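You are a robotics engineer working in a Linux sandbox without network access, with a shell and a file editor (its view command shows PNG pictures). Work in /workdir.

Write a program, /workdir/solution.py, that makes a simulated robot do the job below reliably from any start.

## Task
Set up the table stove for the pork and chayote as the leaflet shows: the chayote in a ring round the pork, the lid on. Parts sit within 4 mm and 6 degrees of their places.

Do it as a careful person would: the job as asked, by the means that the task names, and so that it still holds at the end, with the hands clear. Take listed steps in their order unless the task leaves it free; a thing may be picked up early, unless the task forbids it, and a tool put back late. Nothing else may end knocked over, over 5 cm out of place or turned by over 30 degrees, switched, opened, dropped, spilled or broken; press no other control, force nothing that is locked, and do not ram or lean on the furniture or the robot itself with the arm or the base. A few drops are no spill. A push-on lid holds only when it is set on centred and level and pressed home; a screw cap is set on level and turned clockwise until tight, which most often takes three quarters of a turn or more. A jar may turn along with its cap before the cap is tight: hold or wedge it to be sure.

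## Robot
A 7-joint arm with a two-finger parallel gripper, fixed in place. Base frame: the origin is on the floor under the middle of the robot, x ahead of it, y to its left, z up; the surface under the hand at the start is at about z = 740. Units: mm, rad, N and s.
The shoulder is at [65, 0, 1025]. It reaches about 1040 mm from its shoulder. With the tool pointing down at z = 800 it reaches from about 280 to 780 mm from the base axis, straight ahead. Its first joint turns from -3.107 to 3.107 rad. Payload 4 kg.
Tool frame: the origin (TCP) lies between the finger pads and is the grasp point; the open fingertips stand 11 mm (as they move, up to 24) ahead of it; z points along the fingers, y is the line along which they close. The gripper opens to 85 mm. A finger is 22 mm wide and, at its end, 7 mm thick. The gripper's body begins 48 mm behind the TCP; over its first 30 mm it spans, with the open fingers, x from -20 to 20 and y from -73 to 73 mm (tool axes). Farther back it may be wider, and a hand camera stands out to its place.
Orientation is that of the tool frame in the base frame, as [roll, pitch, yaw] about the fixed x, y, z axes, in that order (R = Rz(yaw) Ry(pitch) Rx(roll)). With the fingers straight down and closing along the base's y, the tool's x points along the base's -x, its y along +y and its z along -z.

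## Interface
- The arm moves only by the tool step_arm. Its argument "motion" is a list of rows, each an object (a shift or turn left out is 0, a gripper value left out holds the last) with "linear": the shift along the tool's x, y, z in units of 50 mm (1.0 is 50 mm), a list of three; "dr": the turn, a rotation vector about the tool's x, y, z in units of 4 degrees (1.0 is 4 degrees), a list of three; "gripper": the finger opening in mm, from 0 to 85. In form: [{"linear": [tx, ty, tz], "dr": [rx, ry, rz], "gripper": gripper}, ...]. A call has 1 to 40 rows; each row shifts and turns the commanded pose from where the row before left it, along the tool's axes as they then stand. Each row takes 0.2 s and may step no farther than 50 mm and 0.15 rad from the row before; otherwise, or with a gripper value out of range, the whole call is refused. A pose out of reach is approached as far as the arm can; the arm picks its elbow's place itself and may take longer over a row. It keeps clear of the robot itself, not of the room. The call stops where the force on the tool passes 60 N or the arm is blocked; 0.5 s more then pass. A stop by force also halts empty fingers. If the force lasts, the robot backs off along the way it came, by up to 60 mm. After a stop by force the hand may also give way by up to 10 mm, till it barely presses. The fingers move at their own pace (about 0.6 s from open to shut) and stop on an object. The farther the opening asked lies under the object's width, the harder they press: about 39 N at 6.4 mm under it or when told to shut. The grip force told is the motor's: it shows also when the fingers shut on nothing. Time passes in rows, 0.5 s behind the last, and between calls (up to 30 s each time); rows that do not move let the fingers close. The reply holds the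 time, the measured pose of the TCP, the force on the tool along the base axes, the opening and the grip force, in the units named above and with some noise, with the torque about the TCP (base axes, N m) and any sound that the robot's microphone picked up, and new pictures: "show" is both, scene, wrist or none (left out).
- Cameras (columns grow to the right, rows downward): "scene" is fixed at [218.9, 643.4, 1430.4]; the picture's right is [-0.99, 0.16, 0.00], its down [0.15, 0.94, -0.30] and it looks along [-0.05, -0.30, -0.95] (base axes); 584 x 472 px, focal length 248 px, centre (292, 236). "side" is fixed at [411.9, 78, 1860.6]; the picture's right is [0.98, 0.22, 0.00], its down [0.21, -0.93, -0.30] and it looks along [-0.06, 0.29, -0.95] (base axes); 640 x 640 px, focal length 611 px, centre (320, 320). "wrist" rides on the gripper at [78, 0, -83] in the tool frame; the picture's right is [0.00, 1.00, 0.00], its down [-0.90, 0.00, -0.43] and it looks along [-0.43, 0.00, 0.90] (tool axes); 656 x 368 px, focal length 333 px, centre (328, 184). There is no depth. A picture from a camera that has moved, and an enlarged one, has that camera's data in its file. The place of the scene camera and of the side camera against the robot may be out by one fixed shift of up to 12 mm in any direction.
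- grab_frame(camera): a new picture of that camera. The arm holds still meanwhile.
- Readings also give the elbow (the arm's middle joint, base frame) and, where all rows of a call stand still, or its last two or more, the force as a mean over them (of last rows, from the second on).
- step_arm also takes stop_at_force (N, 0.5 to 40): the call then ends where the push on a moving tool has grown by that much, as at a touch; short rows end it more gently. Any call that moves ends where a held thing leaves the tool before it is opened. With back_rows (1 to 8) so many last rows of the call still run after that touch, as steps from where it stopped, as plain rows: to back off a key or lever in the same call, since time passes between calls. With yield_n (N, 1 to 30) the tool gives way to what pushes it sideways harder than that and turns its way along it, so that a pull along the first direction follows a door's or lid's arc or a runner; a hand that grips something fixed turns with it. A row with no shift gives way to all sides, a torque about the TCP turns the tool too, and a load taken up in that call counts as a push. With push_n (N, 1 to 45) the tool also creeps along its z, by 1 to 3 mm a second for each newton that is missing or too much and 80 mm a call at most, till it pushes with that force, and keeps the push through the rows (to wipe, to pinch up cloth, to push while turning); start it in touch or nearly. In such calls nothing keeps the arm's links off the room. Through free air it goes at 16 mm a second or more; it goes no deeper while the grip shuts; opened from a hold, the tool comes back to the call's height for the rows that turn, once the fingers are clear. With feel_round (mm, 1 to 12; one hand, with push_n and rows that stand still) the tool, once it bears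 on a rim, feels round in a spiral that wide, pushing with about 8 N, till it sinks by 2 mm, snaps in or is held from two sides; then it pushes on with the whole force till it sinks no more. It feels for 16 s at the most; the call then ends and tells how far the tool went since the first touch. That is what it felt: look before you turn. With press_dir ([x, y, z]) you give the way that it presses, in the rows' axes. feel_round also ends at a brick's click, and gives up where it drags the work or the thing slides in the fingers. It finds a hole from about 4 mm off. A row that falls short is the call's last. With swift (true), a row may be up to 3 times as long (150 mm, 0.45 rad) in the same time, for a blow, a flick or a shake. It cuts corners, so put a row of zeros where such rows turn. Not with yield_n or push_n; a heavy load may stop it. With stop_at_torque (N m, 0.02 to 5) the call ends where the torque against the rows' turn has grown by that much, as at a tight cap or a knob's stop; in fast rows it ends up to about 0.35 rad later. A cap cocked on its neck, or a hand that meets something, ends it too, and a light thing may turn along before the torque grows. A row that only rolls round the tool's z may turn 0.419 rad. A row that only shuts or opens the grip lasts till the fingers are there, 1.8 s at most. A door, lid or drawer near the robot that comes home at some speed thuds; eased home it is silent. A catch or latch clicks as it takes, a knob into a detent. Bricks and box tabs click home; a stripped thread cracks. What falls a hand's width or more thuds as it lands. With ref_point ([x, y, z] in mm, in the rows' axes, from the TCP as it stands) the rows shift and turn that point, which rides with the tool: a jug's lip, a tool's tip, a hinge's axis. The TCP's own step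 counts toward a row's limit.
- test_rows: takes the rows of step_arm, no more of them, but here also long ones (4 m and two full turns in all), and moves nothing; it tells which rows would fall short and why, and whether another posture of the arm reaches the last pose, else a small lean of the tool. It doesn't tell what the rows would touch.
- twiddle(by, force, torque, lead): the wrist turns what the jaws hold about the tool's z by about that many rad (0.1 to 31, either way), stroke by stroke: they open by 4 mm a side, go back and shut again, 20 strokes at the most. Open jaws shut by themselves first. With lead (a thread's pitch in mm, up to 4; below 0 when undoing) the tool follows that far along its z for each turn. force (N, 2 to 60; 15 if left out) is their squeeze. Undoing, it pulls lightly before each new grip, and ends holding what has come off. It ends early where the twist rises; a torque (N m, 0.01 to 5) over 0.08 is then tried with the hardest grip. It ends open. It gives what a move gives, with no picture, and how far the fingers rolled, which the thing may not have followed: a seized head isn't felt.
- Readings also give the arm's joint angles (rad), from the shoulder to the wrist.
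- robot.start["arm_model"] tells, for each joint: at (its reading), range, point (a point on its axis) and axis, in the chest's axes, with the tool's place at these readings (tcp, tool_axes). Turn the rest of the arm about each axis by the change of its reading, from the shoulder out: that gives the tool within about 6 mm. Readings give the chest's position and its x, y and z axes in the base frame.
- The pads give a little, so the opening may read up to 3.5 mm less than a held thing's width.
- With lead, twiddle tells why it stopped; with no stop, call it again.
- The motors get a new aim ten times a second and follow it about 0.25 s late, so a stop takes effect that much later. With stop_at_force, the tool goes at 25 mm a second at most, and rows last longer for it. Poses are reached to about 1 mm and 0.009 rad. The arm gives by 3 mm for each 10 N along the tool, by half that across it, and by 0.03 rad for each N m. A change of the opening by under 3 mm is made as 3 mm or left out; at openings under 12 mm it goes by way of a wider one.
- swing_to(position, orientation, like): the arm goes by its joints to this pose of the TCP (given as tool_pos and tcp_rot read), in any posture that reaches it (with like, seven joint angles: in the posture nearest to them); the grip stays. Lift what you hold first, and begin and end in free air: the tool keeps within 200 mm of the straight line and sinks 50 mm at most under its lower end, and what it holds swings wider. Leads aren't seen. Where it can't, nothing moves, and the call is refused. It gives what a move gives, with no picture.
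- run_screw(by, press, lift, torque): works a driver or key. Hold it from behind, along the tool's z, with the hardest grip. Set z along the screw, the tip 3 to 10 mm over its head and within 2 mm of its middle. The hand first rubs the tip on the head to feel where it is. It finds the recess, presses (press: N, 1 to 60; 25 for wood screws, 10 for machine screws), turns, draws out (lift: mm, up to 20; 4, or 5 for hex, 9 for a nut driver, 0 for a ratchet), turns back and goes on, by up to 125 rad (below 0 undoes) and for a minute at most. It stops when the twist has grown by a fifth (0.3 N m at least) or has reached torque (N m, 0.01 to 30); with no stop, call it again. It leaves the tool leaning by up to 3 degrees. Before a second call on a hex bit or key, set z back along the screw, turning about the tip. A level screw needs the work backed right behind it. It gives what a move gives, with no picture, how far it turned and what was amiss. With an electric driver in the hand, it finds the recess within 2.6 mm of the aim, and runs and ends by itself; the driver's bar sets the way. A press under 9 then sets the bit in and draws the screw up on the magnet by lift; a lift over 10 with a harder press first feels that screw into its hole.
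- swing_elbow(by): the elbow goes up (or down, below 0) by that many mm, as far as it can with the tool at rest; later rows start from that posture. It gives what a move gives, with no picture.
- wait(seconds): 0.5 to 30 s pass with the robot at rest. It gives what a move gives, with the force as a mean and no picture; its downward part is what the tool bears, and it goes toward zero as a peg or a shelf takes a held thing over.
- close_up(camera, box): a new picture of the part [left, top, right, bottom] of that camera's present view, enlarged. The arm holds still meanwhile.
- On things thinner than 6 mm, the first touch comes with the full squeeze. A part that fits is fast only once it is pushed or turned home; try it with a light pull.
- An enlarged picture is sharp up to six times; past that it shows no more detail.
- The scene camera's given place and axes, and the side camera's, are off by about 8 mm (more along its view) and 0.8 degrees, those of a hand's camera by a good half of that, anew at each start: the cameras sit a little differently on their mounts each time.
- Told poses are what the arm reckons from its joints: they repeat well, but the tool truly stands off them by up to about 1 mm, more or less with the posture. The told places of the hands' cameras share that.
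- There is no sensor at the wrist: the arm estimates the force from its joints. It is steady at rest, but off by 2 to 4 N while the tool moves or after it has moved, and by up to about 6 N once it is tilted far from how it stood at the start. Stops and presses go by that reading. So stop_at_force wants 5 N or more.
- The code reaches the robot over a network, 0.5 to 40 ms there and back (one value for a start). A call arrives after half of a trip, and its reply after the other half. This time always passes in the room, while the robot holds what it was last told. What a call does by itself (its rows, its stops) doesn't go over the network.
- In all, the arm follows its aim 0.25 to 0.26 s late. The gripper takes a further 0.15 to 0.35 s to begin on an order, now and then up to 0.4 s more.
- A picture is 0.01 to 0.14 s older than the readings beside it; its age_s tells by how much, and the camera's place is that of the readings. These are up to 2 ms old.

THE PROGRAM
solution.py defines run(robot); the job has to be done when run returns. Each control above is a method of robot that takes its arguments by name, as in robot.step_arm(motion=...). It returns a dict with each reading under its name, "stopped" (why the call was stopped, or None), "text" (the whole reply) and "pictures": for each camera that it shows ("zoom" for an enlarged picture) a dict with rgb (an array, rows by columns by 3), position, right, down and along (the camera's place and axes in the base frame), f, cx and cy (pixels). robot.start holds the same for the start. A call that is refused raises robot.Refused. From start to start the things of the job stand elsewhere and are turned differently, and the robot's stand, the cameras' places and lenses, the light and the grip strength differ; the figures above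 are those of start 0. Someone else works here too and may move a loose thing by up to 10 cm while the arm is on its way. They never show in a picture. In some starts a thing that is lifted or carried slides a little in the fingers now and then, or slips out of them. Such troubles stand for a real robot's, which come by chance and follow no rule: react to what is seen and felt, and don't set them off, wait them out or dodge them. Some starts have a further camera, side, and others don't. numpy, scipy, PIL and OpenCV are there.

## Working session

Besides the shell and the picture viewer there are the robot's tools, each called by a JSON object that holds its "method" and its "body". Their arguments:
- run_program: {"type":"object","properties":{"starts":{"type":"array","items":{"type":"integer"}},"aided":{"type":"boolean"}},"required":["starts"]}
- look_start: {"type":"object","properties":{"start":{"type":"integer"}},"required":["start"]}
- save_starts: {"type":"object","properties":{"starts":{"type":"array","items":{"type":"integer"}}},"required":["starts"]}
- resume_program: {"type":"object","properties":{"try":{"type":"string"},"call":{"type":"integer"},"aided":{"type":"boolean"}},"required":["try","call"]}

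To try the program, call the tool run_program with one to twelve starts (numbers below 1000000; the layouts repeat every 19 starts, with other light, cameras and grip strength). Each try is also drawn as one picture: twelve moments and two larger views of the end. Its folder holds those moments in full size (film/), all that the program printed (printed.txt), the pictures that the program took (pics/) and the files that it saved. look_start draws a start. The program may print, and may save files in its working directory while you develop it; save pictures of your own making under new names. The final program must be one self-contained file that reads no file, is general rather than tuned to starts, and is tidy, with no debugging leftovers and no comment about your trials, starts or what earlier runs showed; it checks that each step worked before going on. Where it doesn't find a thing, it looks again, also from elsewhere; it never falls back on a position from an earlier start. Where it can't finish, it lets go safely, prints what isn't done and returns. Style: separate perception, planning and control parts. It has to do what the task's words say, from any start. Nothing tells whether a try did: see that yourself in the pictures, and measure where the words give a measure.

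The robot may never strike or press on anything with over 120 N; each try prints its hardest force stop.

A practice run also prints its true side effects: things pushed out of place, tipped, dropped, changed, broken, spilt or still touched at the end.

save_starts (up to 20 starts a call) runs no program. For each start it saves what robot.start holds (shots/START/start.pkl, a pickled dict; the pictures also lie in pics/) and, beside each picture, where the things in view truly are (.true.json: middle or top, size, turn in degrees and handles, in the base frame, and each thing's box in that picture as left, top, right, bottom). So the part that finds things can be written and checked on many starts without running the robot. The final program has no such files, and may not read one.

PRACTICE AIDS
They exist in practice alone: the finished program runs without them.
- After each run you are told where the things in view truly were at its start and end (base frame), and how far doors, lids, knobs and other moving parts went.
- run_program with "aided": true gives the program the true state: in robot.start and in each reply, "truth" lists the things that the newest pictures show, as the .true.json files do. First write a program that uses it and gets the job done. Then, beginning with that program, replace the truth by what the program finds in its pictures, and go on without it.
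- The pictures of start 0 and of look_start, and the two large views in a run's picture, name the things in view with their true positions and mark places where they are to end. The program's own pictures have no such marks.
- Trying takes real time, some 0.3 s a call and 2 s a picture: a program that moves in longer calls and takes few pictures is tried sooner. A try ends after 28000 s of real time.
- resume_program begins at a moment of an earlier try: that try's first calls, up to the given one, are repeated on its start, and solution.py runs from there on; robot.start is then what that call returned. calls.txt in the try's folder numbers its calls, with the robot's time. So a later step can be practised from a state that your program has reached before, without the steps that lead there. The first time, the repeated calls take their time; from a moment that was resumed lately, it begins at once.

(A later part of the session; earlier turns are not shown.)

```bash
cd /workdir/dev && cat src/4_planning.py
```

```text
# ======================================================================================
# Planning
# ======================================================================================

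OVERHEAD = TABLE + 290      # the tool clears everything on the table at this height
APPROACH = 55.0             # length of the last, straight stretch to a part
SQUEEZE = 4.3               # how far under its width food is gripped


def wrist(tool):
    """The wrist's place, from the shoulder."""
    return apply(tool, (0, 0, -HAND_LENGTH)) - SHOULDER


def lean_and_yaw(tool):
    """Splits the tool's orientation into a lean (a level rotation vector) and a yaw."""
    axis = np.array([tool[1, 2], -tool[0, 2], 0])
    lean = axis / max(norm(axis), 1e-9) * (180 - tilt(tool))
    return lean, heading((turn(*-lean) @ tool)[:, 0])


def wrist_twist(tool):
    return wrapped(lean_and_yaw(tool)[1] - heading(wrist(tool)))


def posture(tool, swivel=0.0):
    """The joint angles for the pose, with the elbow that far to the right of straight up."""
    def twist_bend_twist(link):
        first, bend = heading(link[:, 2]), tilt(link)
        return first, bend, heading((inv(turn(z=first) @ turn(y=bend)) @ link)[:, 0])

    reach = wrist(tool)
    cosine = (reach @ reach - UPPER_ARM ** 2 - FOREARM ** 2) / (2 * UPPER_ARM * FOREARM)
    bend = np.arccos(np.clip(cosine, -1, 1))
    rise = np.arctan2(FOREARM * np.sin(bend), UPPER_ARM + FOREARM * np.cos(bend))
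    shoulder, elbow = np.degrees([np.arctan2(norm(reach[:2]), reach[2]) - rise, bend])
    upper_arm = turn(*swivel * reach / norm(reach)) @ turn(z=heading(reach)) @ turn(y=shoulder)
    first = twist_bend_twist(upper_arm) if swivel else (heading(reach), shoulder, 0)
    last = twist_bend_twist(inv(upper_arm @ turn(y=elbow)) @ tool @ turn(z=180))
    return np.array([*first, elbow, *last]) * (1, 1, -1, 1, -1, 1, -1)


def strain(tool):
    """0 for an easy pose, more towards the arm's limits, infinite beyond them."""
    reach = norm(wrist(tool))
    if not 256 < reach < 727 or norm(wrist(tool)[:2]) < 180:
        return np.inf
    joints, twist = posture(tool), wrist_twist(tool)
    twist = max(abs(twist), abs(twist + wrapped(joints[6] - twist)))
    if twist > 167 + 20 * ramp(reach, 720, 620) or joints[5] > 112:
        return np.inf
    return (3 * ramp(reach, 705, 727) + 2 * ramp(reach, 285, 256) + 4 * ramp(twist, 140, 185)
            + 3 * ramp(abs(joints[4]), 60, 120) + twist / 400)


def way(start, end, pace, swivel, twist=0.0):
    """Poses along the straight line, turning the way round that keeps the last joint in range."""
    (lean0, yaw0), (lean1, _) = lean_and_yaw(start), lean_and_yaw(end)
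    twist0 = twist + wrapped(wrist_twist(start) - twist)
    yaw = wrist_twist(end) - twist0
    yaw = wrapped(yaw) if abs(wrapped(yaw)) < 25 and abs(twist0 + wrapped(yaw)) < 192 else yaw
    yaw += wrapped(heading(wrist(end)) - heading(wrist(start)))
    line = end[:3, 3] - start[:3, 3]
    n = int(np.ceil(max(1, norm(line) / pace, (abs(yaw) + norm(lean1 - lean0)) / swivel)))
    return [shift(*start[:3, 3] + t * line) @ turn(*lean0 + t * (lean1 - lean0))
            @ turn(z=yaw0 + t * yaw) @ DOWN for t in np.arange(1, n + 1) / n]


def raised(tool, height):
    """The pose at that height or above, drawn in towards the robot as far as its reach asks."""
    tool = shift(z=max(0.0, height - tool[2, 3])) @ tool
    reach = wrist(tool)
    level = norm(reach[:2])
    excess = max(0.0, level - np.sqrt(724 ** 2 - reach[2] ** 2))
    return shift(*-excess * reach[:2] / level) @ tool


def viewpoint(target, beyond, left, yaw=0.0, height=OVERHEAD):
    """The tool's pose for a view of the target, as near as the arm allows to the one asked.

    The camera stands beyond and left of the target by those angles, as seen from the robot.
    """
    outward = turn(z=heading(target - SHOULDER))
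    for change in sorted(range(-48, 49, 4), key=abs):
        lean = outward @ turn(-left, beyond + change)
        tool = lean @ turn(z=yaw) @ DOWN @ turn(y=17)
        offset = apply(tool, CAMERA[:3, 3])
        distance = (height + offset[2] - target[2]) / lean[2, 2]
        tool = shift(*target + distance * lean[:3, 2] - offset) @ tool
        if strain(tool) < 3:
            return tool
    return None


class Scene:
    """What is known to be on the table."""

    def __init__(self):
        self.things = []
        self.level_spots = []       # where parts lay level before they were taken

    def all(self, *kinds):
        return [thing for thing in self.things if thing.kind in kinds]

    def others(self, thing):
        return [other for other in self.things if other is not thing]

    def lacks(self, kind):
        return len(self.all(kind)) < len(dict(STEPS)[kind])

    @property
    def stove(self):
        return self.all(STOVE)[0]

    @property
    def table(self):
        return self.stove.origin[2]

    @property
    def hob(self):
        """The middle of the pan's floor, once the pan is in its place."""
        return apply(self.stove.pose, (HOB, 0, PAN_FLOOR))

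    def obstacles(self, thing):
        """Points on all other things, and on a slope behind the stove that shields the leaflet."""
        slope = [(x, 105 + 0.45 * z, min(z, 255)) for x in range(-270, 271, 12) for z in range(0, 520, 12)]
        return np.vstack([apply(self.stove.pose, slope)]
                         + [apply(other.pose, other.kind.cloud) for other in self.others(thing)])

    def in_the_way(self, thing, goal):
        """Loose things that lie where the part is to go."""
        points = apply(goal, thing.kind.cloud[::3])
        return [other for other in self.others(thing)
                if (other.kind.soft or not other.placed) and other.distance(points).min() < -0.5]

    def could_lie_at(self, spot):
        x, y, z = apply(inv(self.stove.pose), spot)
        borne = z < 40 or any(thing.distance(spot) < 30 for thing in self.things)
        return borne and (y < 150 or abs(x) > 330) and norm(spot[:2] - SHOULDER[:2]) < 900


@dataclass(eq=False)
class Grasp:
    pose: np.ndarray    # the tool in the part's frame
    width: float
    opening: float
    closing: float
    cost: float

    @property
    def spot(self):
        """The middle of where the pads touch, in the part's frame."""
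        return apply(self.pose, (0, 0, fingertip(self.width) - 8))

    @property
    def release(self):
        return self.width + (5.5 if self.width > 20 else 10)


def rigid_grasps(seats, width, openings, pitches=(0, 6, 12, 18, 25, 33)):
    """Each seat is a cost and a frame at the fingertips, with y along the closing line."""
    grasps = []
    for (cost, seat), flip, pitch in product(seats, (0, 180), {*pitches, *-np.array(pitches)}):
        corner_dip = 11 * np.sin(np.radians(abs(pitch)))
        pose = seat @ upright(0, 0, corner_dip, flip) @ DOWN @ turn(y=pitch) @ shift(z=-fingertip(width))
        looks_away = pose[:3, 0] @ seat[:3, 3] > 30
        grasps += [Grasp(pose, width, opening, 0, cost + abs(pitch) / 8 + 2 * k + looks_away)
                   for k, opening in enumerate(openings)]
    return grasps


def food_grasps(kind, middle, closings, depths):
    """Grasps from all round; each closing line is a cost, a yaw and a roll."""
    skin, grasps = kind.body.surface(0.8), []
    for (cost, yaw, roll), flip, pitch, (k, depth) in product(
            closings, (0, 180), (-7, 7, *range(-165, 181, 15)), enumerate(depths)):
        tips = upright(*middle, yaw) @ turn(x=roll) @ turn(z=flip) @ DOWN @ turn(y=pitch) @ shift(z=depth)
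        x, y, z = apply(inv(tips), skin).T
        between = y[(abs(x) < 11) & (z < 0)]
        width = np.ptp(between)
        pose = tips @ shift(0, between.min() + width / 2, -fingertip(width))
        closing = width - SQUEEZE - 0.4 * ramp(abs(pitch), 7, 30)
        grasps += [Grasp(pose, width, width + spare, closing, cost + min(abs(pitch), 60) / 8 + k + tight)
                   for spare, tight in ((11, 0), (6, 1.5))]
    return grasps


@lru_cache(maxsize=None)
def grasps_of(kind):
    if kind is CARTRIDGE:
        seats = [(abs(y - 12) / 8 + abs(roll) / 10, shift(y=y) @ turn(y=roll) @ upright(0, 0, -2.5, 90))
                 for y in (12, -2, 28) for roll in (0, -3, 3, -8, 8, -15, 15, -30, 30)]
        return rigid_grasps(seats, 66.6, (85, 75))
    if kind is COVER:
        return rigid_grasps([(0, upright(19, 0, 52.5, 90))], 14, (38,))
    if kind is SUPPORT:
        return rigid_grasps([(0, turn(z=a) @ shift(53, 0, 18)) for a in range(45, 360, 90)], 5.8, (28,))
    if kind is BURNER:
        seats = [(z / 3, upright(0, 0, z, a)) for z in (3, 6) for a in range(0, 180, 20)]
        return rigid_grasps(seats, 55, (72, 63))
    if kind is LID:
        return rigid_grasps([(0, upright(0, 0, 35, a)) for a in range(0, 180, 20)], 35.5, (55,))
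    if kind is PAN:
        seats = [(abs(a) / 25, turn(z=a) @ shift(0, -105.6, 34) @ turn(x=9))
                 for a in range(-171, 180, 18) if abs(a) > 20]
        grasps = rigid_grasps(seats, 3.5, (26,))
        for grasp in grasps:
            grasp.cost += 2 * (grasp.pose[1, 0] > 0)        # the camera would miss the handle
        return grasps
    if kind is CHAYOTE:
        return food_grasps(kind, (-1, 0, -2), [(0, -4.2, -5), (0.2, -4.2, 0), (5, 91.3, 0)], (2.5, -1))
    return food_grasps(kind, (0, 0, 0), [(0, 95.5, 0), (3, 0, 0)], (5, 2, -1))


@dataclass
class Plan:
    thing: Thing
    grasp: Grasp
    goals: list
    take: np.ndarray    # the tool at the part
    put: np.ndarray     # the tool at the goal
    retreat: float      # how far the hand comes and goes along its fingers at the part
    cost: float


def corridor(tool, length):
    """How a held part leaves a place: straight up, then back along the fingers."""
    lifted = shift(z=22) @ tool
    return [lifted, raised(lifted @ shift(z=22 - length), 0)]


def crowding(poses, gap, obstacles, least_room=0.3):
    """0 if the hand has room at all the poses, more where it is tight, infinite if it collides."""
    room = np.inf
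    for pose in poses:
        local = apply(inv(pose), obstacles)
        local = local[(abs(local[:, 0]) < 125) & (abs(local[:, 1]) < 90) & (local[:, 2] < 35)]
        room = min(room, fingers(round(gap)).distance(local).min(initial=room),
                   PALM.distance(local[local[:, 2] < -45]).min(initial=np.inf) - 4)
        if room < least_room:
            return np.inf
    return 8 * max(0.0, 1 - room / 5) ** 2


def taking_cost(scene, thing, grasp, obstacles):
    """The cost of reaching the part with a grasp, and the length of the straight way in."""
    take = thing.pose @ grasp.pose
    hand = np.vstack([fingers(round(gap)).corners for gap in (grasp.width, grasp.opening)] + [PALM.corners])
    lowest = apply(take, hand)[:, 2].min()
    if lowest < min(thing.kind.bottom(thing.pose), scene.table + BOARD) + 1.5:
        return np.inf, APPROACH
    cost = 6 * ramp(lowest, scene.table + BOARD + 2, scene.table + BOARD - 3)
    cost += sum(8 * ramp(apart(grasp.pose, failed.pose)[1], 50, 0) for failed in thing.failed_grasps)
    for retreat in (APPROACH, 3 * APPROACH):
        way_in = [take @ shift(z=-back) for back in np.linspace(0, retreat, 5)]
        if strain(way_in[-1]) == np.inf:
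            break
        above = [raised(way_in[-1], way_in[-1][2, 3] + up) for up in (35, 70, 110)]
        tight = crowding(way_in + corridor(take, retreat) + above, grasp.opening, obstacles)
        if tight < np.inf:
            return cost + tight, retreat
    return np.inf, APPROACH


def leaning_cost(tool):
    lean = 180 - tilt(tool)
    return lean / 10 if lean < 58 else np.inf


def working_strain(tool):
    return max(strain(tool), strain(tool @ shift(z=-APPROACH)))


def putting_cost(put, grasp, obstacles, least_room=0.3):
    poses = [put @ shift(z=-back) for back in (0, 12, 30, APPROACH)] + corridor(put, APPROACH)
    return crowding(poses, grasp.release, obstacles, least_room)


def nearby(points, pose):
    return points[norm(points[:, :2] - pose[:2, 3], axis=1) < 330]


def plan_transfer(scene, thing, goals):
    """The cheapest way to bring the part to one of the goals, each a cost and a pose; or None."""
    obstacles, options = scene.obstacles(thing), []
    for grasp in grasps_of(thing.kind):
        take = thing.pose @ grasp.pose
        if leaning_cost(take) < np.inf and (cost := working_strain(take)) < np.inf:
            cost += grasp.cost + leaning_cost(take)
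            options += [(cost + extra + leaning_cost(goal @ grasp.pose), grasp, goal) for extra, goal in goals]
    around, takings, best = nearby(obstacles, thing.pose), {}, None
    for cost, grasp, goal in sorted(options, key=lambda option: option[0]):
        limit = best.cost if best else np.inf
        if cost >= limit:
            break
        if grasp not in takings:
            takings[grasp] = taking_cost(scene, thing, grasp, around)
        cost, put = cost + takings[grasp][0], goal @ grasp.pose
        hand = np.vstack([fingers(round(grasp.width)).corners, PALM.corners])
        if cost < limit and apply(put, hand)[:, 2].min() > thing.kind.bottom(goal) + 1:
            cost += working_strain(put)
            if cost < limit:
                cost += putting_cost(put, grasp, nearby(obstacles, goal))
            if cost < limit:
                best = Plan(thing, grasp, goals, thing.pose @ grasp.pose, put, takings[grasp][1], cost)
    return best


def settled_hold(kind, grasp, gripped, seen):
    """How the part will sit in the hand once it rests.

    The pads centre and align it, and a rigid part's sag across them springs back; of the other
    changes that the camera sees, those count that stand out of its noise.
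    """
    gripped = shift(y=-apply(gripped, grasp.spot)[1]) @ gripped
    pads = shift(*apply(gripped, grasp.spot))
    change = step_between(pads, seen @ inv(gripped) @ pads)
    noise = np.array((0.6, 0.6, 0.6, 3, 1, 4) if kind.soft else (0.6, 3, 0.6, 6, 0.4, 0.6))
    return nudged(pads, change * ramp(abs(change), noise, 2 * noise)) @ inv(pads) @ gripped


def plan_put(scene, thing, hold, grasp, goals, planned):
    """The tool's pose near the planned one for the part as it really sits in the hand; or None."""
    obstacles, best, least = nearby(scene.obstacles(thing), planned), None, np.inf
    for cost, goal in goals:
        put = goal @ inv(hold)
        angle = apart(put, planned)[1]
        if angle < 30:
            cost += leaning_cost(put) + working_strain(put) + angle / 20
            if cost < least:
                cost += putting_cost(put, grasp, obstacles, -1.5)
            if cost < least:
                best, least = put, cost
    return best


def carrying_way(scene, thing, hold, start, end):
    """Up, across and down, just high enough for the hand and its load to clear everything."""
    def cells(points):
        return tuple(np.clip(points[:, :2] / 10 + 150, 0, 299).astype(int).T)

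    obstacles, heights = scene.obstacles(thing), np.full((300, 300), scene.table + 2 * BOARD)
    np.maximum.at(heights, cells(obstacles), obstacles[:, 2])
    heights = ndimage.maximum_filter(heights, 5) + 20
    load = np.vstack([apply(hold, thing.kind.cloud[::15]), fingers(85).corners, PALM.corners])
    lowest = max(start[2, 3], end[2, 3])
    for height in np.arange(lowest, max(lowest, OVERHEAD) + 70, 12):
        ends = raised(start, height), raised(end, height)
        swept = np.vstack([apply(pose, load) for pose in way(*ends, 25, 6, wrist_twist(start))])
        if (swept[:, 2] > heights[cells(swept)]).all():
            break
    return [*ends, end]


def equivalent_goals(kind, goal):
    """Ways to set a part down that end at the goal: turned if it is symmetric, leaning if food."""
    if kind.soft:
        foot, floor = shift(z=kind.bottom(np.eye(4))), kind.bottom(goal)
        leans = product((0, -3, -6, -9, -12, 3, 6), (0, -4, 4, -8, 8))
        return [(abs(x) / 3 + abs(y) / 2, kind.resting(goal @ foot @ turn(x, y) @ inv(foot), floor))
                for x, y in leans]
    if kind.spin_axis == 1:
        return [(abs(roll) / 3, goal @ turn(y=roll)) for roll in (0, -15, 15, -30, 30)]
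    return [(0, goal @ turn(z=yaw)) for yaw in np.arange(0, 360, max(kind.period, 15))]


def staging_spots(scene, thing):
    """Free, level spots within easy reach."""
    others, extent = scene.others(thing), norm(thing.kind.body.corners, axis=1).max()

    def room(spot):
        return min(other.distance(spot + (0, 0, z)) for other in others for z in (10, 150)) - extent

    def merit(spot):
        return min(room(spot), 70) - abs(norm(spot[:2] - SHOULDER[:2]) - 450) / 20

    spots = sorted((spot for spot in scene.level_spots if room(spot) > 15), key=merit)[-3:]
    if not thing.kind.soft and not thing.placed:
        spots.append(np.r_[thing.origin[:2], thing.origin[2] + thing.kind.bottom(np.eye(4))])
    return spots


def staging_goals(scene, thing):
    """Poses from which the part is easier to take: elsewhere, turned, or more upright."""
    kind, yaws = thing.kind, range(-180, 180, 30)
    if kind is PAN:
        return [(abs(yaw) / 8, scene.stove.pose @ PAN_PLACE @ turn(z=yaw))
                for yaw in range(-45, 136, 15) if abs(yaw) > 15]
    goals = []
    for spot, yaw in product(staging_spots(scene, thing), yaws):
        turns = [(0, turn(z=yaw))]
        if kind.soft and tilt(thing.pose) > 60:
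            turns += [(roll / 4, turn(z=yaw) @ turn(x=sign * roll)) for roll in (20, 40, 90)
                      for sign in (-1, 1) if roll < tilt(thing.pose) - 30]
            turns.append((25, turn(z=yaw) @ frame(thing.pose[:3, :3], 0)))
        for cost, orientation in turns:
            pose = kind.resting(shift(*spot) @ orientation, spot[2] + 1)
            outward = apply(turn(z=-heading(spot - SHOULDER)), pose[:3, 2])[0]
            if np.greater(apart(pose, thing.pose), (30, 45)).any():
                goals.append((cost + 6 * abs(outward), pose))
    return goals


def misfit(thing, goal):
    """Distance and angle of a part from its goal, leaving out what its symmetry hides.

    A part that rests in its place has the right height, so 2 mm are put down to the camera.
    """
    kind, change = thing.kind, inv(goal) @ thing.pose
    if kind.spin_axis is not None:
        angle = np.degrees(np.arccos(min(1, change[kind.spin_axis, kind.spin_axis])))
    else:
        angle = min(apart(change, turn(z=yaw))[1] for yaw in np.arange(0, 360, kind.period))
    x, y, z = thing.origin - goal[:3, 3]
    return norm([x, y, 1.6 * max(0.0, abs(z) - 2)]), angle
```

```bash
cd /workdir/dev && cat src/5_control.py
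```

```text
# ======================================================================================
# Control
# ======================================================================================

class Blocked(Exception):
    """The arm did not get where it was sent."""


class Slipped(Exception):
    """The held part left the fingers."""


class Moved(Exception):
    """The part is no longer where it was measured."""


class Unfinished(Exception):
    """The job cannot go on."""


class Arm:
    """Moves the tool; its pose is the told one, corrected for the joints' zeros."""

    def __init__(self, robot):
        self.robot, self.calibration = robot, Calibration()
        self.holding = False
        self._read(robot.start)

    def _read(self, reply):
        self.told = frame(Rotation.from_euler("xyz", reply["tcp_rot"]).as_matrix(), reply["tool_pos"])
        self.gap, self.squeeze = reply["finger_gap"], reply["gripper_force"]
        self.joints, self.elbow = np.degrees(reply["joint angles"]), np.array(reply["elbow"])
        self.stopped = reply["stopped"] or ""

    @property
    def hinges(self):
        """The axes of all joints but the first and the last."""
        model, hinges = self.robot.start["arm_model"], []
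        link = shift(*self.robot.start["chest position"])
        for point, axis, angle in zip(np.array(model["point"]), np.array(model["axis"]),
                                      self.joints - np.degrees(model["at"])):
            hinges.append((apply(link, point), link[:3, :3] @ axis))
            link = link @ shift(*point) @ turn(*angle * axis) @ shift(*-point)
        return np.array(hinges[1:-1])

    @property
    def pose(self):
        return nudged(self.told, levers(self.told, self.hinges) @ self.calibration.zeros)

    def _aim(self, goal):
        """The told pose at which the tool is about at the goal."""
        error = self.told @ inv(self.pose)
        return frame((error @ goal)[:3, :3], (goal + self.told - self.pose)[:3, 3])

    def _rows(self, aims, pace):
        rows, here, twist = [], self.told, self.joints[6]
        for aim in aims:
            for pose in way(here, aim, pace, min(8.0, pace / 5), twist):
                step = step_between(here, pose)
                rows.append({"linear": list(step[:3] / 50), "dr": list(step[3:] / 4)})
                here, twist = pose, twist + wrapped(wrist_twist(pose) - twist)
            rows.append({"linear": [0, 0, 0]})
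        return rows

    def _check_arrival(self, aim):
        if np.greater(apart(self.told, aim), (4, 2.5)).any():
            raise Blocked

    def _run(self, rows, **options):
        for first in range(0, len(rows), 40):
            self._read(self.robot.step_arm(motion=rows[first:first + 40], **options))
            if self.holding and ("left the tool" in self.stopped or not self.feels_part()):
                self.holding = False
                raise Slipped
            if self.stopped:
                return

    def feels_part(self):
        return self.gap > 1.2 and self.squeeze > 1.0

    def is_at(self, goal, distance=4.0):
        off, angle = apart(self.pose, goal)
        return off < distance and angle < 2.5

    def move(self, *goals, pace=45.0):
        """Through free air; the pace is the length of a row."""
        aims = [self._aim(goal) for goal in goals]
        self._run(self._rows(aims, pace))
        self._check_arrival(aims[-1])

    def travel(self, goal):
        """High over everything, by way of the joints where the straight way falls short.

        It ends with the elbow up, and leaning away from the scene camera's mast if that is near.
        """
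        mast_side = np.sign(self.robot.start["pictures"]["scene"]["position"][1])
        bearing = heading(wrist(goal))
        swivel = 22 * mast_side if bearing * mast_side > 65 else 0
        try:
            self.move(goal)
        except Blocked:
            self.swing(goal, swivel)
        aside = apply(turn(z=-bearing), self.elbow - SHOULDER)[1]
        wound_up = abs(self.joints[0]) > 140 or abs(self.joints[2]) > (125 if swivel else 70)
        if wound_up or abs(aside + 3 * swivel) > 150 or (swivel and aside * mast_side > -20):
            self.swing(goal, swivel)

    def swing(self, goal, swivel=0.0):
        aim = self._aim(goal)
        angles = Rotation.from_matrix(aim[:3, :3]).as_euler("xyz")
        with suppress(self.robot.Refused):
            self._read(self.robot.swing_to(position=list(aim[:3, 3]), orientation=list(angles),
                                           like=list(np.radians(posture(aim, swivel)))))
        self._check_arrival(aim)

    def creep(self, goal, force=7.0, pace=4.0):
        """Slowly, till there or in touch; tells whether it got there.

        The force reading is rough, so a stop counts only if a second go gains no ground.
        """
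        for _ in range(6):
            before = apart(self.pose, goal)[0]
            self._run(self._rows([self._aim(goal)], pace), stop_at_force=force)
            if not self.stopped or self.is_at(goal, 1.0):
                return self.is_at(goal)
            if before - apart(self.pose, goal)[0] < 1.0:
                break
        return False

    def close(self, gap):
        self._run([{"gripper": float(gap)}])
        if self.gap > gap + 1 and self.squeeze < 3:
            self._run([{"linear": [0, 0, 0]}] * 3)
        self.holding = self.feels_part()

    def open(self, gap):
        self.holding = False
        for _ in range(2):
            if abs(self.gap - gap) > 1.5:
                self._run([{"gripper": float(gap)}])

    def view(self, window=None):
        """The hand camera's view, or an enlarged window of it."""
        if window is None:
            picture = self.robot.grab_frame(camera="wrist")["pictures"]["wrist"]
        else:
            picture = self.robot.close_up(camera="wrist", box=window)["pictures"]["zoom"]
        return View(picture, self.told, self.hinges, self.gap, self.calibration)


class Eyes:
    """Moves the hand camera about and keeps the scene up to date."""
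    CLOSE_VIEWS = ((0, 28), (-30, 0), (0, -28))
    WIDE_VIEWS = ((5, 16), (-22, 0), (5, -16))
    TURNED_VIEWS = ((-25, 10, 150), (0, 22, 90), (12, 0, 0), (-25, 0, 0), (0, -22, -90), (-25, -10, -150))

    def __init__(self, arm, scene):
        self.arm, self.scene, self.calibration = arm, scene, arm.calibration
        self.album = None       # all views of a survey, while it lasts

    def snap(self, target=None, radius=None):
        """A view from where the hand is, enlarged round the target if there is one."""
        window = None
        if radius is not None:
            whole = self.arm.robot.start["pictures"]["wrist"]
            size = np.array(np.shape(whole["rgb"])[1::-1])
            local = apply(inv(self.arm.pose @ CAMERA), target)
            half = size / 2 * np.clip(2 * radius * whole["f"] / local[2] / size[1], 1 / 6, 1)
            middle = np.clip(local[:2] / local[2] * whole["f"] + size / 2, half, size - half)
            window = [int(edge) for edge in (*middle - half, *middle + half)]
        return self.arm.view(window)

    def snap_ahead(self, thing):
        """A view of a part at the fingers."""
        return self.snap(thing.origin, 45 if thing.kind.soft else None)

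    def views(self, target, slants, radius=None, height=OVERHEAD):
        poses = [viewpoint(target, *slant, height=height) for slant in slants]
        poses = [pose for pose in poses if pose is not None]
        if poses and apart(self.arm.pose, poses[-1]) < apart(self.arm.pose, poses[0]):
            poses.reverse()
        views = []
        for pose in poses:
            with suppress(Blocked):
                self.arm.travel(pose)
            if np.less(apart(self.arm.pose, pose), (70, 15)).all():
                views.append(self.snap(target, radius))
        if self.album is not None:
            self.album += views
        return views

    def close_views(self, target, radius, others):
        """Three views, each from nearer the robot or from steeper above where something hides it."""
        def hidden(slant):
            tool = viewpoint(target, *slant)
            if tool is None:
                return np.inf
            eye, spots = (tool @ CAMERA)[:3, 3], target + circle(18, 0, sides=8)
            return sum(t.kind.body.hides(apply(inv(t.pose), spots), apply(inv(t.pose), eye), 0).sum()
                       for t in others if not t.kind.soft)

        slants = [min(((beyond, left), (beyond - 15, left), (beyond - 25, left / 2), (beyond + 15, left),
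                       (beyond + 15, left / 2), (beyond + 20, 0)), key=hidden)
                  for beyond, left in self.CLOSE_VIEWS]
        return self.views(target, slants, radius, max(OVERHEAD, target[2] + 1.6 * radius))

    def sweep(self, offset=0.0):
        """Views of all that the arm can reach."""
        places = [(620, a) for a in range(-50, 101, 25)] + [(370, a) for a in range(85, -56, -35)]
        views = []
        for radius, angle in places:
            target = apply(upright(*SHOULDER[:2], TABLE, angle + offset), (radius, 0, 0))
            views += self.views(target, [(-10 if radius > 500 else 5, 0)], height=TABLE + 400)
        return views

    def survey(self):
        """Finds the stove and the parts round it, and calibrates the camera on them."""
        for offset in (0, 12, 6):
            self.album = []
            views = self.sweep(offset)
            self.calibration.balance(views)
            if self._find_stove(views):
                break
        else:
            raise Unfinished("the stove was not found")
        scene = self.scene
        kinds = [PAN, COVER, LID, SUPPORT, CARTRIDGE, BURNER]
        for kinds in (kinds, kinds + [CHAYOTE, PORK]):
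            for kind in filter(scene.lacks, kinds):
                self._discover(kind, views, scene.stove.origin, 750, [scene.table + BOARD])
            calibrate(scene.things, self.album, (4, 2.5, 1.5, 1, 0.8))
        for kind in filter(scene.lacks, kinds):
            self.search(kind)
        self.album = None

    def _find_stove(self, views):
        pose, _ = best_fit(STOVE, rough_poses(STOVE, views, SHOULDER, 900, TABLE), views, [])
        if pose is None:
            return False
        views, stove = self.views(apply(pose, (-20, 0, 70)), self.TURNED_VIEWS), Thing(STOVE, pose, True)
        for _ in range(2):
            pose, _ = best_fit(STOVE, stove.alternatives, views, [])
            if pose is None:
                return False
            stove.pose = upright(*pose[:2, 3], TABLE, heading(pose[:, 0]))
            calibrate([stove], self.album, FAR + NEAR)
        if fit(STOVE, stove.pose, views)[1] < 0.7:
            self.calibration.adjust(-self.calibration.deviation)
            return False
        self.scene.things.append(stove)
        return True

    def _discover(self, kind, views, middle, radius, floors):
        """Adds the missing parts of a kind that wide views show."""
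        if not kind.soft:
            pose = find_part(kind, views, middle, radius, floors, self.scene.things)
            if pose is not None:
                self.scene.things.append(Thing(kind, pose))
            return
        tried = []
        for floor in floors:
            for spot in food_spots(kind, views, middle, radius, floor):
                known = tried + [piece.origin for piece in self.scene.all(kind)]
                if (self.scene.lacks(kind) and self.scene.could_lie_at(spot)
                        and all(norm(spot[:2] - other[:2]) > 22 for other in known)):
                    tried.append(spot)
                    self.inspect_food(spot)

    def search(self, kind, near=None):
        """Looks for missing parts: where one was last, then everywhere."""
        floors = self.scene.table + np.array([BOARD, 80, 117] + [165] * (kind is LID))
        if near is not None:
            target = np.r_[near[:2], self.scene.table + 40]
            views = self.views(target, self.WIDE_VIEWS, height=TABLE + (320 if kind.soft else 400))
            self._discover(kind, views, target, 330, floors)
        if self.scene.lacks(kind):
            self._discover(kind, self.sweep(12), self.scene.stove.origin, 750, floors)

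    def inspect(self, thing):
        """Measures a part closely; forgets it, and returns False, if it is not there."""
        if thing.kind.soft:
            self.inspect_food(thing.origin)
            return thing in self.scene.things
        others = self.scene.others(thing)
        for _ in range(3):
            middle = thing.middle
            radius = max(norm(thing.corners - middle, axis=1).max() + 20, 100 * thing.placed)
            views = self.close_views(middle, radius, others)
            if thing.placed and not self._stands(self.scene.stove, views):
                self.inspect_stove()
            pose = measure_part(thing, views, others)
            if pose is None:
                break
            thing.update(pose)
            if norm(thing.middle - middle) < 25:
                return True
        self.scene.things.remove(thing)
        return False

    def _slack(self, base):
        """The least shift of the stove or the pan that stands out of the noise."""
        covers = (PAN, LID) if base.kind is STOVE else (LID,)
        return 3.5 if any(thing.placed for thing in self.scene.all(*covers)) else 1.5

    def _stands(self, base, views):
        """Whether the views show the stove or the pan still where it was."""
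        pose, share = fit(base.kind, base.pose, views, (5, 3) + NEAR, self.scene.others(base), SLIDE)
        distance, angle = apart(pose, base.pose)
        return share > 0.7 * base.kind.fair_fit and max(distance, 1.6 * angle) < self._slack(base) + 1

    def inspect_food(self, middle, radius=60):
        """Measures all food round a point, afresh where a piece has moved."""
        scene = self.scene
        views = self.close_views(middle, radius + 20, scene.things)
        for piece in scene.all(CHAYOTE, PORK):
            if norm(piece.origin[:2] - middle[:2]) < radius:
                pose = measure_food(piece, views, scene.others(piece))
                if pose is None:
                    scene.things.remove(piece)
                else:
                    piece.update(pose)
        for kind in (CHAYOTE, PORK):
            for spot in food_spots(kind, views, middle, 2 * radius, middle[2] - 12):
                if (scene.lacks(kind) and norm(spot[:2] - middle[:2]) < radius
                        and all(piece.distance(spot) > 4 for piece in scene.all(kind))):
                    pose, share = find_food(kind, views, spot, scene.things)
                    if share > kind.fair_fit:
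                        scene.things.append(Thing(kind, pose))
        return views

    def inspect_dish(self):
        """Measures the food in the pan, and the pan too if it has moved."""
        views = self.inspect_food(self.scene.hob + (0, 0, 12), 95)
        for pan in self.scene.all(PAN):
            if not self._stands(pan, views):
                self.inspect(pan)

    def inspect_stove(self):
        """Measures the stove again; if it has moved, what is on it has moved along."""
        stove, aboard = self.scene.stove, [thing for thing in self.scene.things if thing.placed]
        views = self.views(stove.origin + (0, 0, 60), self.TURNED_VIEWS, height=TABLE + 360)
        best, best_share = None, 0.8 * STOVE.fair_fit
        for guess in [stove.pose] + rough_poses(STOVE, views, stove.origin, 300, self.scene.table):
            moved = guess @ inv(stove.pose)
            load = [Thing(thing.kind, moved @ thing.pose) for thing in aboard if thing is not stove]
            guess = upright(*guess[:2, 3], self.scene.table, heading(guess[:, 0]))
            pose, share = fit(STOVE, guess, views, FAR + NEAR, load, SLIDE)
            if share > best_share and apart(pose, stove.pose)[1] < 45:
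                best, best_share = pose, share
        if best is None:
            raise Unfinished("the stove was not found again")
        distance, angle = apart(best, stove.pose)
        if max(distance, 1.6 * angle) > self._slack(stove):
            moved = best @ inv(stove.pose)
            for thing in aboard:
                thing.pose = moved @ thing.pose


class Hand:
    """Carries out a planned transfer, checking each stage."""

    def __init__(self, arm, eyes, scene):
        self.arm, self.eyes, self.scene = arm, eyes, scene

    def transfer(self, plan):
        """Tells whether the part was set down at the goal; if not, it is back where it lay."""
        thing, source = plan.thing, plan.thing.pose
        thing.failed_grasps.append(plan.grasp)
        self._pick(plan)
        take, hold = self.arm.pose, inv(self.arm.pose) @ source
        with suppress(Blocked):
            self.arm.move(*corridor(take, plan.retreat), pace=12)
            self._carry(thing, hold, plan.put, APPROACH)
            if self._place(plan, hold):
                thing.failed_grasps.clear()
                return True

        self._carry(thing, hold, take, plan.retreat)
        self.arm.creep(corridor(take, plan.retreat)[0])
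        self.arm.creep(take)
        thing.pose = source
        self._release(plan.grasp, plan.retreat)
        return False

    def _pick(self, plan):
        arm, thing, grasp = self.arm, plan.thing, plan.grasp
        before = plan.take @ shift(z=-plan.retreat)
        arm.travel(raised(before, OVERHEAD))
        arm.open(grasp.opening)
        arm.move(before, plan.take @ shift(z=-APPROACH), pace=30)
        self._confirm(thing, grasp)
        if not arm.creep(plan.take) and not arm.is_at(plan.take, 1.5):
            raise Blocked
        self._confirm(thing, grasp)
        arm.close(grasp.closing)
        if not arm.holding or abs(arm.gap - grasp.width) > 5:
            arm.open(grasp.opening)
            raise Blocked

    def _confirm(self, thing, grasp):
        """Checks that the spot to be gripped is where it was measured."""
        view = self.eyes.snap_ahead(thing)
        seen = glimpse(thing, view, self.scene.others(thing))
        if seen is None:
            raise Moved
        drift = (apply(seen, grasp.spot) - apply(thing.pose, grasp.spot)) @ view.camera[:3, :3]
        if norm(drift * (1, 1, 0.3)) > 2 + len(thing.failed_grasps):
            raise Moved

    def _place(self, plan, hold):
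        """Looks how the part sits in the hand, and sets it down accordingly."""
        thing = plan.thing
        thing.pose = self.arm.pose @ hold
        seen = glimpse(thing, self.eyes.snap_ahead(thing), self.scene.others(thing))
        if seen is None:
            return False
        hold = settled_hold(thing.kind, plan.grasp, hold, inv(self.arm.pose) @ seen)
        put = plan_put(self.scene, thing, hold, plan.grasp, plan.goals, plan.put)
        if put is None or not self._set_down(thing, put):
            return False
        thing.pose = self.arm.pose @ hold
        self._release(plan.grasp, APPROACH)
        return True

    def _carry(self, thing, hold, put, way_in):
        above = corridor(put, way_in)[-1]
        self.arm.move(*carrying_way(self.scene, thing, hold, self.arm.pose, above), pace=25)

    def _set_down(self, thing, put):
        """Food goes down to its height; a rigid part till it sits, feeling about if it catches."""
        arm = self.arm
        arm.creep(corridor(put, APPROACH)[0])
        if thing.kind.soft:
            return arm.creep(put) or arm.is_at(put, 3.0)
        for offset in np.vstack([(0, 0, 0), circle(1.5, 0, sides=5), circle(3, 0, sides=8)]):
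            spot = shift(*offset) @ put
            if offset.any():
                arm.move(shift(z=4) @ arm.pose, raised(spot, arm.pose[2, 3] + 4), pace=4)
            overshoot = 2 if thing.kind is PAN else 7       # the pan would tip rather than push back
            touched = not arm.creep(shift(z=-overshoot) @ spot, force=8, pace=2.5)
            height = arm.pose[2, 3] - put[2, 3]
            if height < 2.8:
                return touched or height > -4.5
        return False

    def _release(self, grasp, retreat):
        self.arm.open(grasp.release)
        self.withdraw(retreat)

    def withdraw(self, retreat=APPROACH):
        """Backs out along the fingers, then up."""
        arm = self.arm
        if arm.pose[2, 3] < OVERHEAD - 10:
            with suppress(Blocked):
                arm.move(arm.pose @ shift(z=-retreat), pace=12)
            with suppress(Blocked):
                arm.move(raised(arm.pose, OVERHEAD), pace=35)

    def let_go(self):
        """Lowers what is held till it touches something, opens and backs out."""
        arm = self.arm
        if arm.holding:
            with suppress(Slipped):
                arm.creep(shift(z=TABLE + 25 - arm.pose[2, 3]) @ arm.pose, force=6)
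            arm.open(min(85, arm.gap + 10))
        self.withdraw()
```

```bash
cd /workdir/dev && cat src/6_job.py; cat rep.py; cat logwrap.py trace.py; cat build.py
```

```text
# ======================================================================================
# Job
# ======================================================================================

AIM, LIMIT = (2.4, 3.6), (3.6, 5.4)     # distance and angle: worth another go, and still right
PAN_AIM = (2.0, 1.6)                    # the food's places hang on the pan's
GOES, ROUNDS = 3, 14                    # for one place: tries at the aim, and tries in all


@dataclass(eq=False)
class Place:
    kind: Kind
    pose: np.ndarray    # in the stove's frame
    goes: int = 0
    rounds: int = 0


class Job:
    def __init__(self, robot):
        self.arm, self.scene = Arm(robot), Scene()
        self.eyes = Eyes(self.arm, self.scene)
        self.hand = Hand(self.arm, self.eyes, self.scene)
        self.places = [Place(kind, pose) for kind, poses in STEPS for pose in poses]
        self.open_places = list(self.places)

    def run(self):
        """Works through the leaflet till each place is measured to be right."""
        ahead = apply(upright(*SHOULDER[:2], TABLE, heading(wrist(self.arm.pose))), (600, 0, 0))
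        with suppress(Blocked):
            self.arm.swing(viewpoint(ahead, 0, 0, height=TABLE + 380))
        self.eyes.survey()
        while place := self._next_place():
            if place.kind is PAN and not place.rounds:
                self._clear_food_from_hob()
            place.rounds += 1
            if place.rounds > ROUNDS:
                raise Unfinished(f"a {place.kind.name} would not go into its place")
            self._work_on(place)

    def _goal(self, place):
        """A place in the base frame; in the pan, halfway between the pan's and the stove's."""
        base = self.scene.stove.pose
        for pan in self.scene.all(PAN):
            if pan.placed and (place.kind.soft or place.kind is LID):
                offset = step_between(base @ PAN_PLACE, pan.pose) * (0.5, 0.5, 0, 0, 0, 0.5)
                base = nudged(base @ PAN_PLACE, offset) @ inv(PAN_PLACE)
        return base @ place.pose

    def _occupant(self, place):
        """The part that lies at the place, well or badly."""
        goal = self._goal(place)
        near = [thing for thing in self.scene.all(place.kind) if misfit(thing, goal)[0] < 20]
        return min(near, key=lambda thing: misfit(thing, goal), default=None)

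    def _is_right(self, place):
        """Once a part has met the aim, or had its goes, it only has to keep the limit."""
        thing = self._occupant(place)
        aim = PAN_AIM if place.kind is PAN else AIM
        if thing and np.less(misfit(thing, self._goal(place)), aim if place.goes < GOES else LIMIT).all():
            place.goes = GOES
            return True
        return False

    def _next_place(self):
        """The leaflet's first open step; within it, parts that lie badly come first."""
        self.open_places = [place for place in self.places if not self._is_right(place)]
        step = [place for place in self.open_places if place.kind is self.open_places[0].kind]
        return min(step, key=lambda place: self._occupant(place) is None, default=None)

    def _work_on(self, place):
        """Brings a part to the place, or first moves what hinders that."""
        goal, occupant = self._goal(place), self._occupant(place)
        goals = equivalent_goals(place.kind, goal)
        thing = occupant or self._handiest(place.kind, goals)
        strays = [other for other in self.scene.in_the_way(thing, goal) if self._is_spare(other)]
        if strays:
            if self._inspect(strays[0]):
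                self._stage(strays[0])
        elif self._inspect(thing) and not self._is_right(place):
            plan = plan_transfer(self.scene, thing, goals)
            if plan:
                place.goes += self._execute(plan, True)
            elif occupant and place.goes < GOES:
                place.goes = GOES
            else:
                self._stage(thing)

    def _is_spare(self, thing):
        return all(self._occupant(place) is not thing for place in self.places if place.kind is thing.kind)

    def _handiest(self, kind, goals):
        """Of the parts without a place, one that has fallen into the pan, else an easy one."""
        if not any(map(self._is_spare, self.scene.all(kind))):
            self.eyes.search(kind)
        spare = list(filter(self._is_spare, self.scene.all(kind)))
        if not spare:
            raise Unfinished(f"a {kind.name} was not found")
        spare = [thing for thing in spare if norm(thing.origin - self.scene.hob) < 105] or spare
        best, least = spare[0], np.inf
        for thing in sorted(spare, key=lambda t: tilt(t.pose) // 5) if len(spare) > 1 else ():
            plan = plan_transfer(self.scene, thing, goals)
            if plan and plan.cost < least:
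                best, least = thing, plan.cost
            if least < 6:
                break
        return best

    def _stage(self, thing):
        """Sets the part, or food that is in its way, down on a free spot."""
        neighbours = [piece for piece in self.scene.all(CHAYOTE, PORK)
                      if piece is not thing and thing.distance(piece.origin) < 45]
        for mover in [thing] + sorted(neighbours, key=lambda piece: thing.distance(piece.origin)):
            plan = plan_transfer(self.scene, mover, staging_goals(self.scene, mover))
            if plan:
                self._execute(plan, False)
                return

    def _clear_food_from_hob(self):
        """Moves food aside that the hand could not reach once the pan is on."""
        pan = Thing(PAN, self.scene.stove.pose @ PAN_PLACE)
        later = Scene()
        for piece in self.scene.all(CHAYOTE, PORK):
            later.things = [thing for thing in self.scene.things if thing.kind is not PAN] + [pan]
            later.level_spots = self.scene.level_spots
            goals = equivalent_goals(piece.kind, later.stove.pose @ dict(STEPS)[piece.kind][0])
            if (piece in later.things and pan.distance(piece.origin + (0, 0, 140)) < 70
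                    and not plan_transfer(later, piece, goals) and self._inspect(piece)):
                plan = plan_transfer(self.scene, piece, staging_goals(later, piece))
                if plan:
                    self._execute(plan, False)

    def _inspect(self, thing):
        """Measures a part; if it is gone, looks for it and returns False."""
        last_seen = thing.origin
        if self.eyes.inspect(thing):
            return True
        if self.scene.lacks(thing.kind):
            self.eyes.search(thing.kind, last_seen)
        return False

    def _execute(self, plan, onto_stove):
        """Runs a transfer and measures what came of it; tells whether the part was set down."""
        thing, source, was_loose = plan.thing, plan.thing.pose, not plan.thing.placed
        try:
            done = self.hand.transfer(plan)
        except Slipped:
            last_seen = self.arm.pose[:3, 3]
            self.arm.open(plan.grasp.opening)
            self.hand.withdraw()
            self.scene.things.remove(thing)
            self.eyes.search(thing.kind, last_seen)
            return False
        except (Blocked, Moved):
            self.hand.let_go()
            return False
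        if not done:
            self.eyes.inspect_stove()
            return False
        height = thing.kind.bottom(source)
        if was_loose and tilt(source) < 1 and abs(height - self.scene.table - BOARD) < 2.5 \
                and thing.kind not in (CARTRIDGE, COVER):
            self.scene.level_spots.append(np.r_[source[:2, 3], self.scene.table + BOARD])
        thing.placed = onto_stove
        if onto_stove and not thing.kind.soft:
            self._inspect(thing)
        if thing.kind is not LID and any(piece.placed for piece in self.scene.all(CHAYOTE, PORK)):
            self.eyes.inspect_dish()
        return True


def run(robot):
    job = Job(robot)
    try:
        job.run()
    except (Unfinished, Blocked, robot.Refused) as reason:
        job.hand.let_go()
        names = dict.fromkeys(place.kind.name for place in job.open_places)
        print(f"Not done: {', '.join(names)} ({reason}).")
    else:
        print("The stove is set up; each part was measured in its place.")
"""rep.py NNN : compact report with a true verdict where the log has truth"""
import sys,re
from off import *
for d in sorted(glob.glob('/workdir/runs/%s*'%sys.argv[1])):
    T=open(d+'/dev.txt').read().splitlines(); print('==',d.split('/')[-1]); kind=''; o=[]; last=''
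    for l in T:
        l=re.sub(r' +',' ',l).replace('[ ','[').replace(' ]',']').replace(' piece','')
        if 'TRANSFER' in l: kind=l.split('TRANSFER ')[1].split(' cost')[0].split()[-1][:4]
        m=re.search(r'=> misfit (\S+) (\S+)',l)
        if m: o.append((kind+':' if kind!=last else '')+m[1]+'/'+m[2]); last=kind
    print(' '.join(o))
    bad=[re.sub(r' +',' ',l)[:130] for l in T if re.search('!!|Trace|Error|END|Not done',l)]
    print('\n'.join(bad if len(bad)<17 else bad[:13]+['... %d more'%(len(bad)-15)]+bad[-2:]))
    L=pickle.load(open(d+'/log.pkl','rb')); tr=[e['truth'] for e in L if e.get('truth') and e['truth'][0]['name']=='table stove']
    if tr:
        tr=max(tr[-3:],key=len); P={}
        for t in tr:
            if t['name'] in KN: k,c=KN[t['name']]; P.setdefault(k,[]).append(upright(*t['centre'],t['yaw'])@shift(*-np.array(c)))
        o=[]
        for k,gs in STEPS:
            m=[min(misfit(Thing(k,p),P[STOVE][0]@g) for g in gs) for p in P.get(k,[])]
            if m: o.append('%s %.1f/%.0f'%(k.name.replace(' piece','')[-4:],*np.max(m,0)))
        print('   TRUE worst:',*o,'| reach events',sum('out of reach' in e['text'] for e in L))
# ---- dev logging
import pickle, time, sys, io, traceback
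LOG=[]; TAG=['start']; TRUTH=[None]
class Spy:
    def __init__(s,r): s._r=r; s.Refused=r.Refused; s.start=r.start; s.last=r.start; s._log('start',{},r.start)
    def _log(s,n,kw,o):
        if 'tool_pos' in o: s.last=o
        if o.get('truth'): TRUTH[0]=o['truth']
        e={k:v for k,v in o.items() if k!='pictures'}; e['tag']=TAG[0]; e['call']=n
        e['kw']={k:(len(v) if k=='motion' else v) for k,v in kw.items()}
        e['tool']=frame(Rotation.from_euler('xyz',s.last['tcp_rot']).as_matrix(),s.last['tool_pos']); e['gap']=s.last['finger_gap']
        e['pictures']={k:dict(v,rgb=cv2.imencode('.png',v['rgb'])[1]) for k,v in (o.get('pictures') or {}).items() if k in('wrist','zoom')}
        LOG.append(e)
    def __getattr__(s,n):
        def f(**kw):
            try: o=getattr(s._r,n)(**kw)
            except s.Refused as e: print('REFUSED',n,e); raise
            s._log(n,kw,o); return o
        return f
def logged(fn):
    def run(robot):
        out=sys.stdout; sys.stdout=open('dev.txt','w',buffering=1)
        try: fn(Spy(robot))
        except Exception: print(traceback.format_exc()); raise
        finally: pickle.dump(LOG,open('log.pkl','wb')); sys.stdout.close(); sys.stdout=out
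    return run
# ---- dev trace
np.set_printoptions(suppress=True,precision=1,linewidth=200)
KN={'table stove':(STOVE,(0,-7,44)),'gas cartridge':(CARTRIDGE,(0,0,0)),'cartridge cover':(COVER,(0,0,32)),'stove pan support':(SUPPORT,(0,0,21)),'brass burner head':(BURNER,(0,0,8)),'small deep pan':(PAN,(0,-67.5,31)),'raw chayote piece':(CHAYOTE,(0,0,0)),'pork collar piece':(PORK,(0,0,0))}
GAUGE=[np.eye(4)]
def gauge(ts):
    a=[]
    for t in ts:
        for u in LOG[0].get('truth') or []:
            if u['name'] in KN and KN[u['name']][0] is t.kind:
                p=apply(t.pose,KN[u['name']][1])
                if norm(p-u['centre'])<10: a.append(heading(u['centre']-SHOULDER)-heading(p-SHOULDER))
    a=np.median(a) if a else 0; GAUGE[0]=shift(*SHOULDER)@turn(z=a)@shift(*-SHOULDER); return round(a,2)
def terr(kind,pose):
    pose=GAUGE[0]@pose
    truth=TRUTH[0] or []
    c=[(norm(apply(pose,KN[t['name']][1])-t['centre']),i) for i,t in enumerate(truth) if t['name'] in KN and KN[t['name']][0] is kind]
    if not c: return ''
    t=truth[min(c)[1]]; d=apply(pose,KN[t['name']][1])-t['centre']; p=kind.period
    return 'ERR %s yaw %.1f tilt %.0f/%d'%(d.round(1),(heading(pose[:,0])-t['yaw']+p/2)%p-p/2,tilt(pose),t['tilt'])
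def ps(p): return 'None' if p is None else '%s y%.1f t%.1f'%(p[:3,3].round(1),heading(p[:,0]),tilt(p))
def say(*a): print('#%d'%(len(LOG)-1),*a)
LAST={}; JOB=[None]
def hook(owner,name,after=None,before=None,tag=False):
    f=owner[name] if isinstance(owner,dict) else getattr(owner,name)
    def g(*a,**k):
        old=TAG[0]
        if tag: TAG[0]=name
        if before: before(*a,**k)
        t0=time.process_time()
        try: r=f(*a,**k)
        except Exception as e:
            if tag: say('!!',name,'raised',repr(e),LOG[-1].get('stopped'),LOG[-1].get('finger_gap'),LOG[-1].get('gripper_force'))
            raise
        finally: TAG[0]=old
        LAST['cpu']=time.process_time()-t0
        if after: after(r,*a,**k)
        return r
    if isinstance(owner,dict): owner[name]=g
    else: setattr(owner,name,g)
def keep(): LOG[-1]['scene']=[(t.kind.name,t.pose,t.placed) for t in JOB[0].scene.things]; LOG[-1]['cal']=(JOB[0].eyes.calibration.seat,JOB[0].eyes.calibration.gains,JOB[0].eyes.calibration.zeros); LOG[-1]['spots']=list(JOB[0].scene.level_spots)
G=globals()
hook(G,'fit',lambda r,*a,**k:LAST.update(share=r[1],pose=r[0],fits=LAST.get('fits',[])[-9:]+[r]))
hook(G,'levelled',lambda r,*a,**k:(LAST.update(share=r[1]),LAST.setdefault('shares',[]).append(int(100*r[1]))))
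hook(G,'find_food',lambda r,kind,*a:(say('  find_food',kind.name,'%.2f'%r[1],ps(r[0]),terr(kind,r[0]) if r[0] is not None else ''),LAST.update(shares=LAST.pop('s0'))),lambda *a:LAST.update(s0=list(LAST.get('shares',[]))))
hook(G,'best_fit',lambda r,*a:LAST.update(best=r[1]))
hook(G,'find_part',lambda r,kind,*a:say('  find_part',kind.name,'%.2f'%LAST['best'],ps(r),terr(kind,r) if r is not None else ''))
hook(G,'plan_transfer',lambda r,sc,t,g:say('  NOPLAN',t.kind.name,ps(t.pose),len(g),'%.1fs'%LAST['cpu']) if r is None else None,lambda *a:keep())
hook(G,'plan_put',lambda r,sc,t,hold,g,goals,pl:say('  put change',None if r is None else step_between(pl,r),'hold',terr(t.kind,JOB[0].arm.pose@hold)))
hook(Job,'run',None,lambda j:JOB.__setitem__(0,j))
hook(Eyes,'_find_stove',lambda r,e,p:say('find_stove' if r else '!! find_stove','%.2f'%LAST['share']),tag=True)
hook(G,'calibrate',lambda r,ts,vs,re:say('calibrate',len(ts),gauge(ts),vs[0].calibration.deviation.round(2).tolist(),ps(ts[0].pose),terr(STOVE,ts[0].pose)))
hook(Eyes,'sweep',tag=True)
hook(Eyes,'_stands',lambda r,e,b,v:say('  stands' if r else '!! NOT standing',b.kind.name,'%.2f'%LAST['share'],step_between(b.pose,LAST['pose'])))
hook(Eyes,'search',None,lambda e,k,near=None:(keep(),say('!! search',k.name,near)),tag=True)
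hook(Eyes,'inspect_stove',lambda r,e:say('!! stove',ps(e.scene.stove.pose)),tag=True)
hook(Eyes,'inspect',lambda r,e,t:say(' inspect' if r else '!! inspect LOST',t.kind.name,LAST['shares'],ps(t.pose),terr(t.kind,t.pose)),lambda *a:(keep(),LAST.update(shares=[])),tag=True)
hook(Eyes,'inspect_food',None,lambda *a:(keep(),LAST.update(shares=[])),tag=True)
hook(G,'glimpse',lambda r,t,v,o:say('!! glimpse none') if r is None else say('  glance',t.kind.name[:7],'%.2f'%[s for p,s in LAST['fits'] if p is r][0],step_between(t.pose,r)),lambda *a:(keep(),LAST.update(fits=[])))
hook(Arm,'close',lambda r,a,g:say('  close %.1f ->'%g,a.gap,a.squeeze))
hook(Hand,'_set_down',lambda r,h,t,put:say('  set_down' if r else '!! set_down FAILED',h.arm.pose[:3,3]-put[:3,3],h.arm.gap,h.arm.squeeze,LOG[-1]['ft_force']))
hook(Hand,'transfer',lambda r,h,p:None if r else say('!! put back'),lambda h,p:say('TRANSFER',p.thing.kind.name,'cost %.1f/%.1f w %.1f open %.0f lean %.0f/%.0f reach %.0f/%.0f'%(p.cost,p.grasp.cost,p.grasp.width,p.grasp.opening,180-tilt(p.take),180-tilt(p.put),norm(wrist(p.take)),norm(wrist(p.put))),p.grasp.pose[:3,3],p.retreat),tag=True)
def _done(r,j,p,on):
    if not on: say('!! staged',r,p.thing.kind.name,ps(p.thing.pose))
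    if r and on: say(' => misfit %.1f %.1f'%misfit(p.thing,p.goals[0][1]),(inv(p.goals[0][1])@p.thing.pose)[:3,3],terr(p.thing.kind,p.thing.pose),LAST['shares'],'' if p.thing in j.scene.things else '!! LOST')
hook(Job,'_execute',_done)
_run=run
@logged
def run(robot):
    _run(robot); j=JOB[0]; keep()
    say('END t',robot.last['t'],'cpu %.0f'%time.process_time(),'pics',sum(len(e['pictures']) for e in LOG))
"""build.py [dev files...]: concatenates src/* (+ dev wrappers) into solution.py"""
import sys,glob
s=''.join(open(f).read() for f in sorted(glob.glob('/workdir/dev/src/*.py')))
open('/workdir/dev/sol.py','w').write(s)
for f in sys.argv[1:]: s+='\n\n'+open('/workdir/dev/'+f).read()
open('/workdir/solution.py','w').write(s)
```

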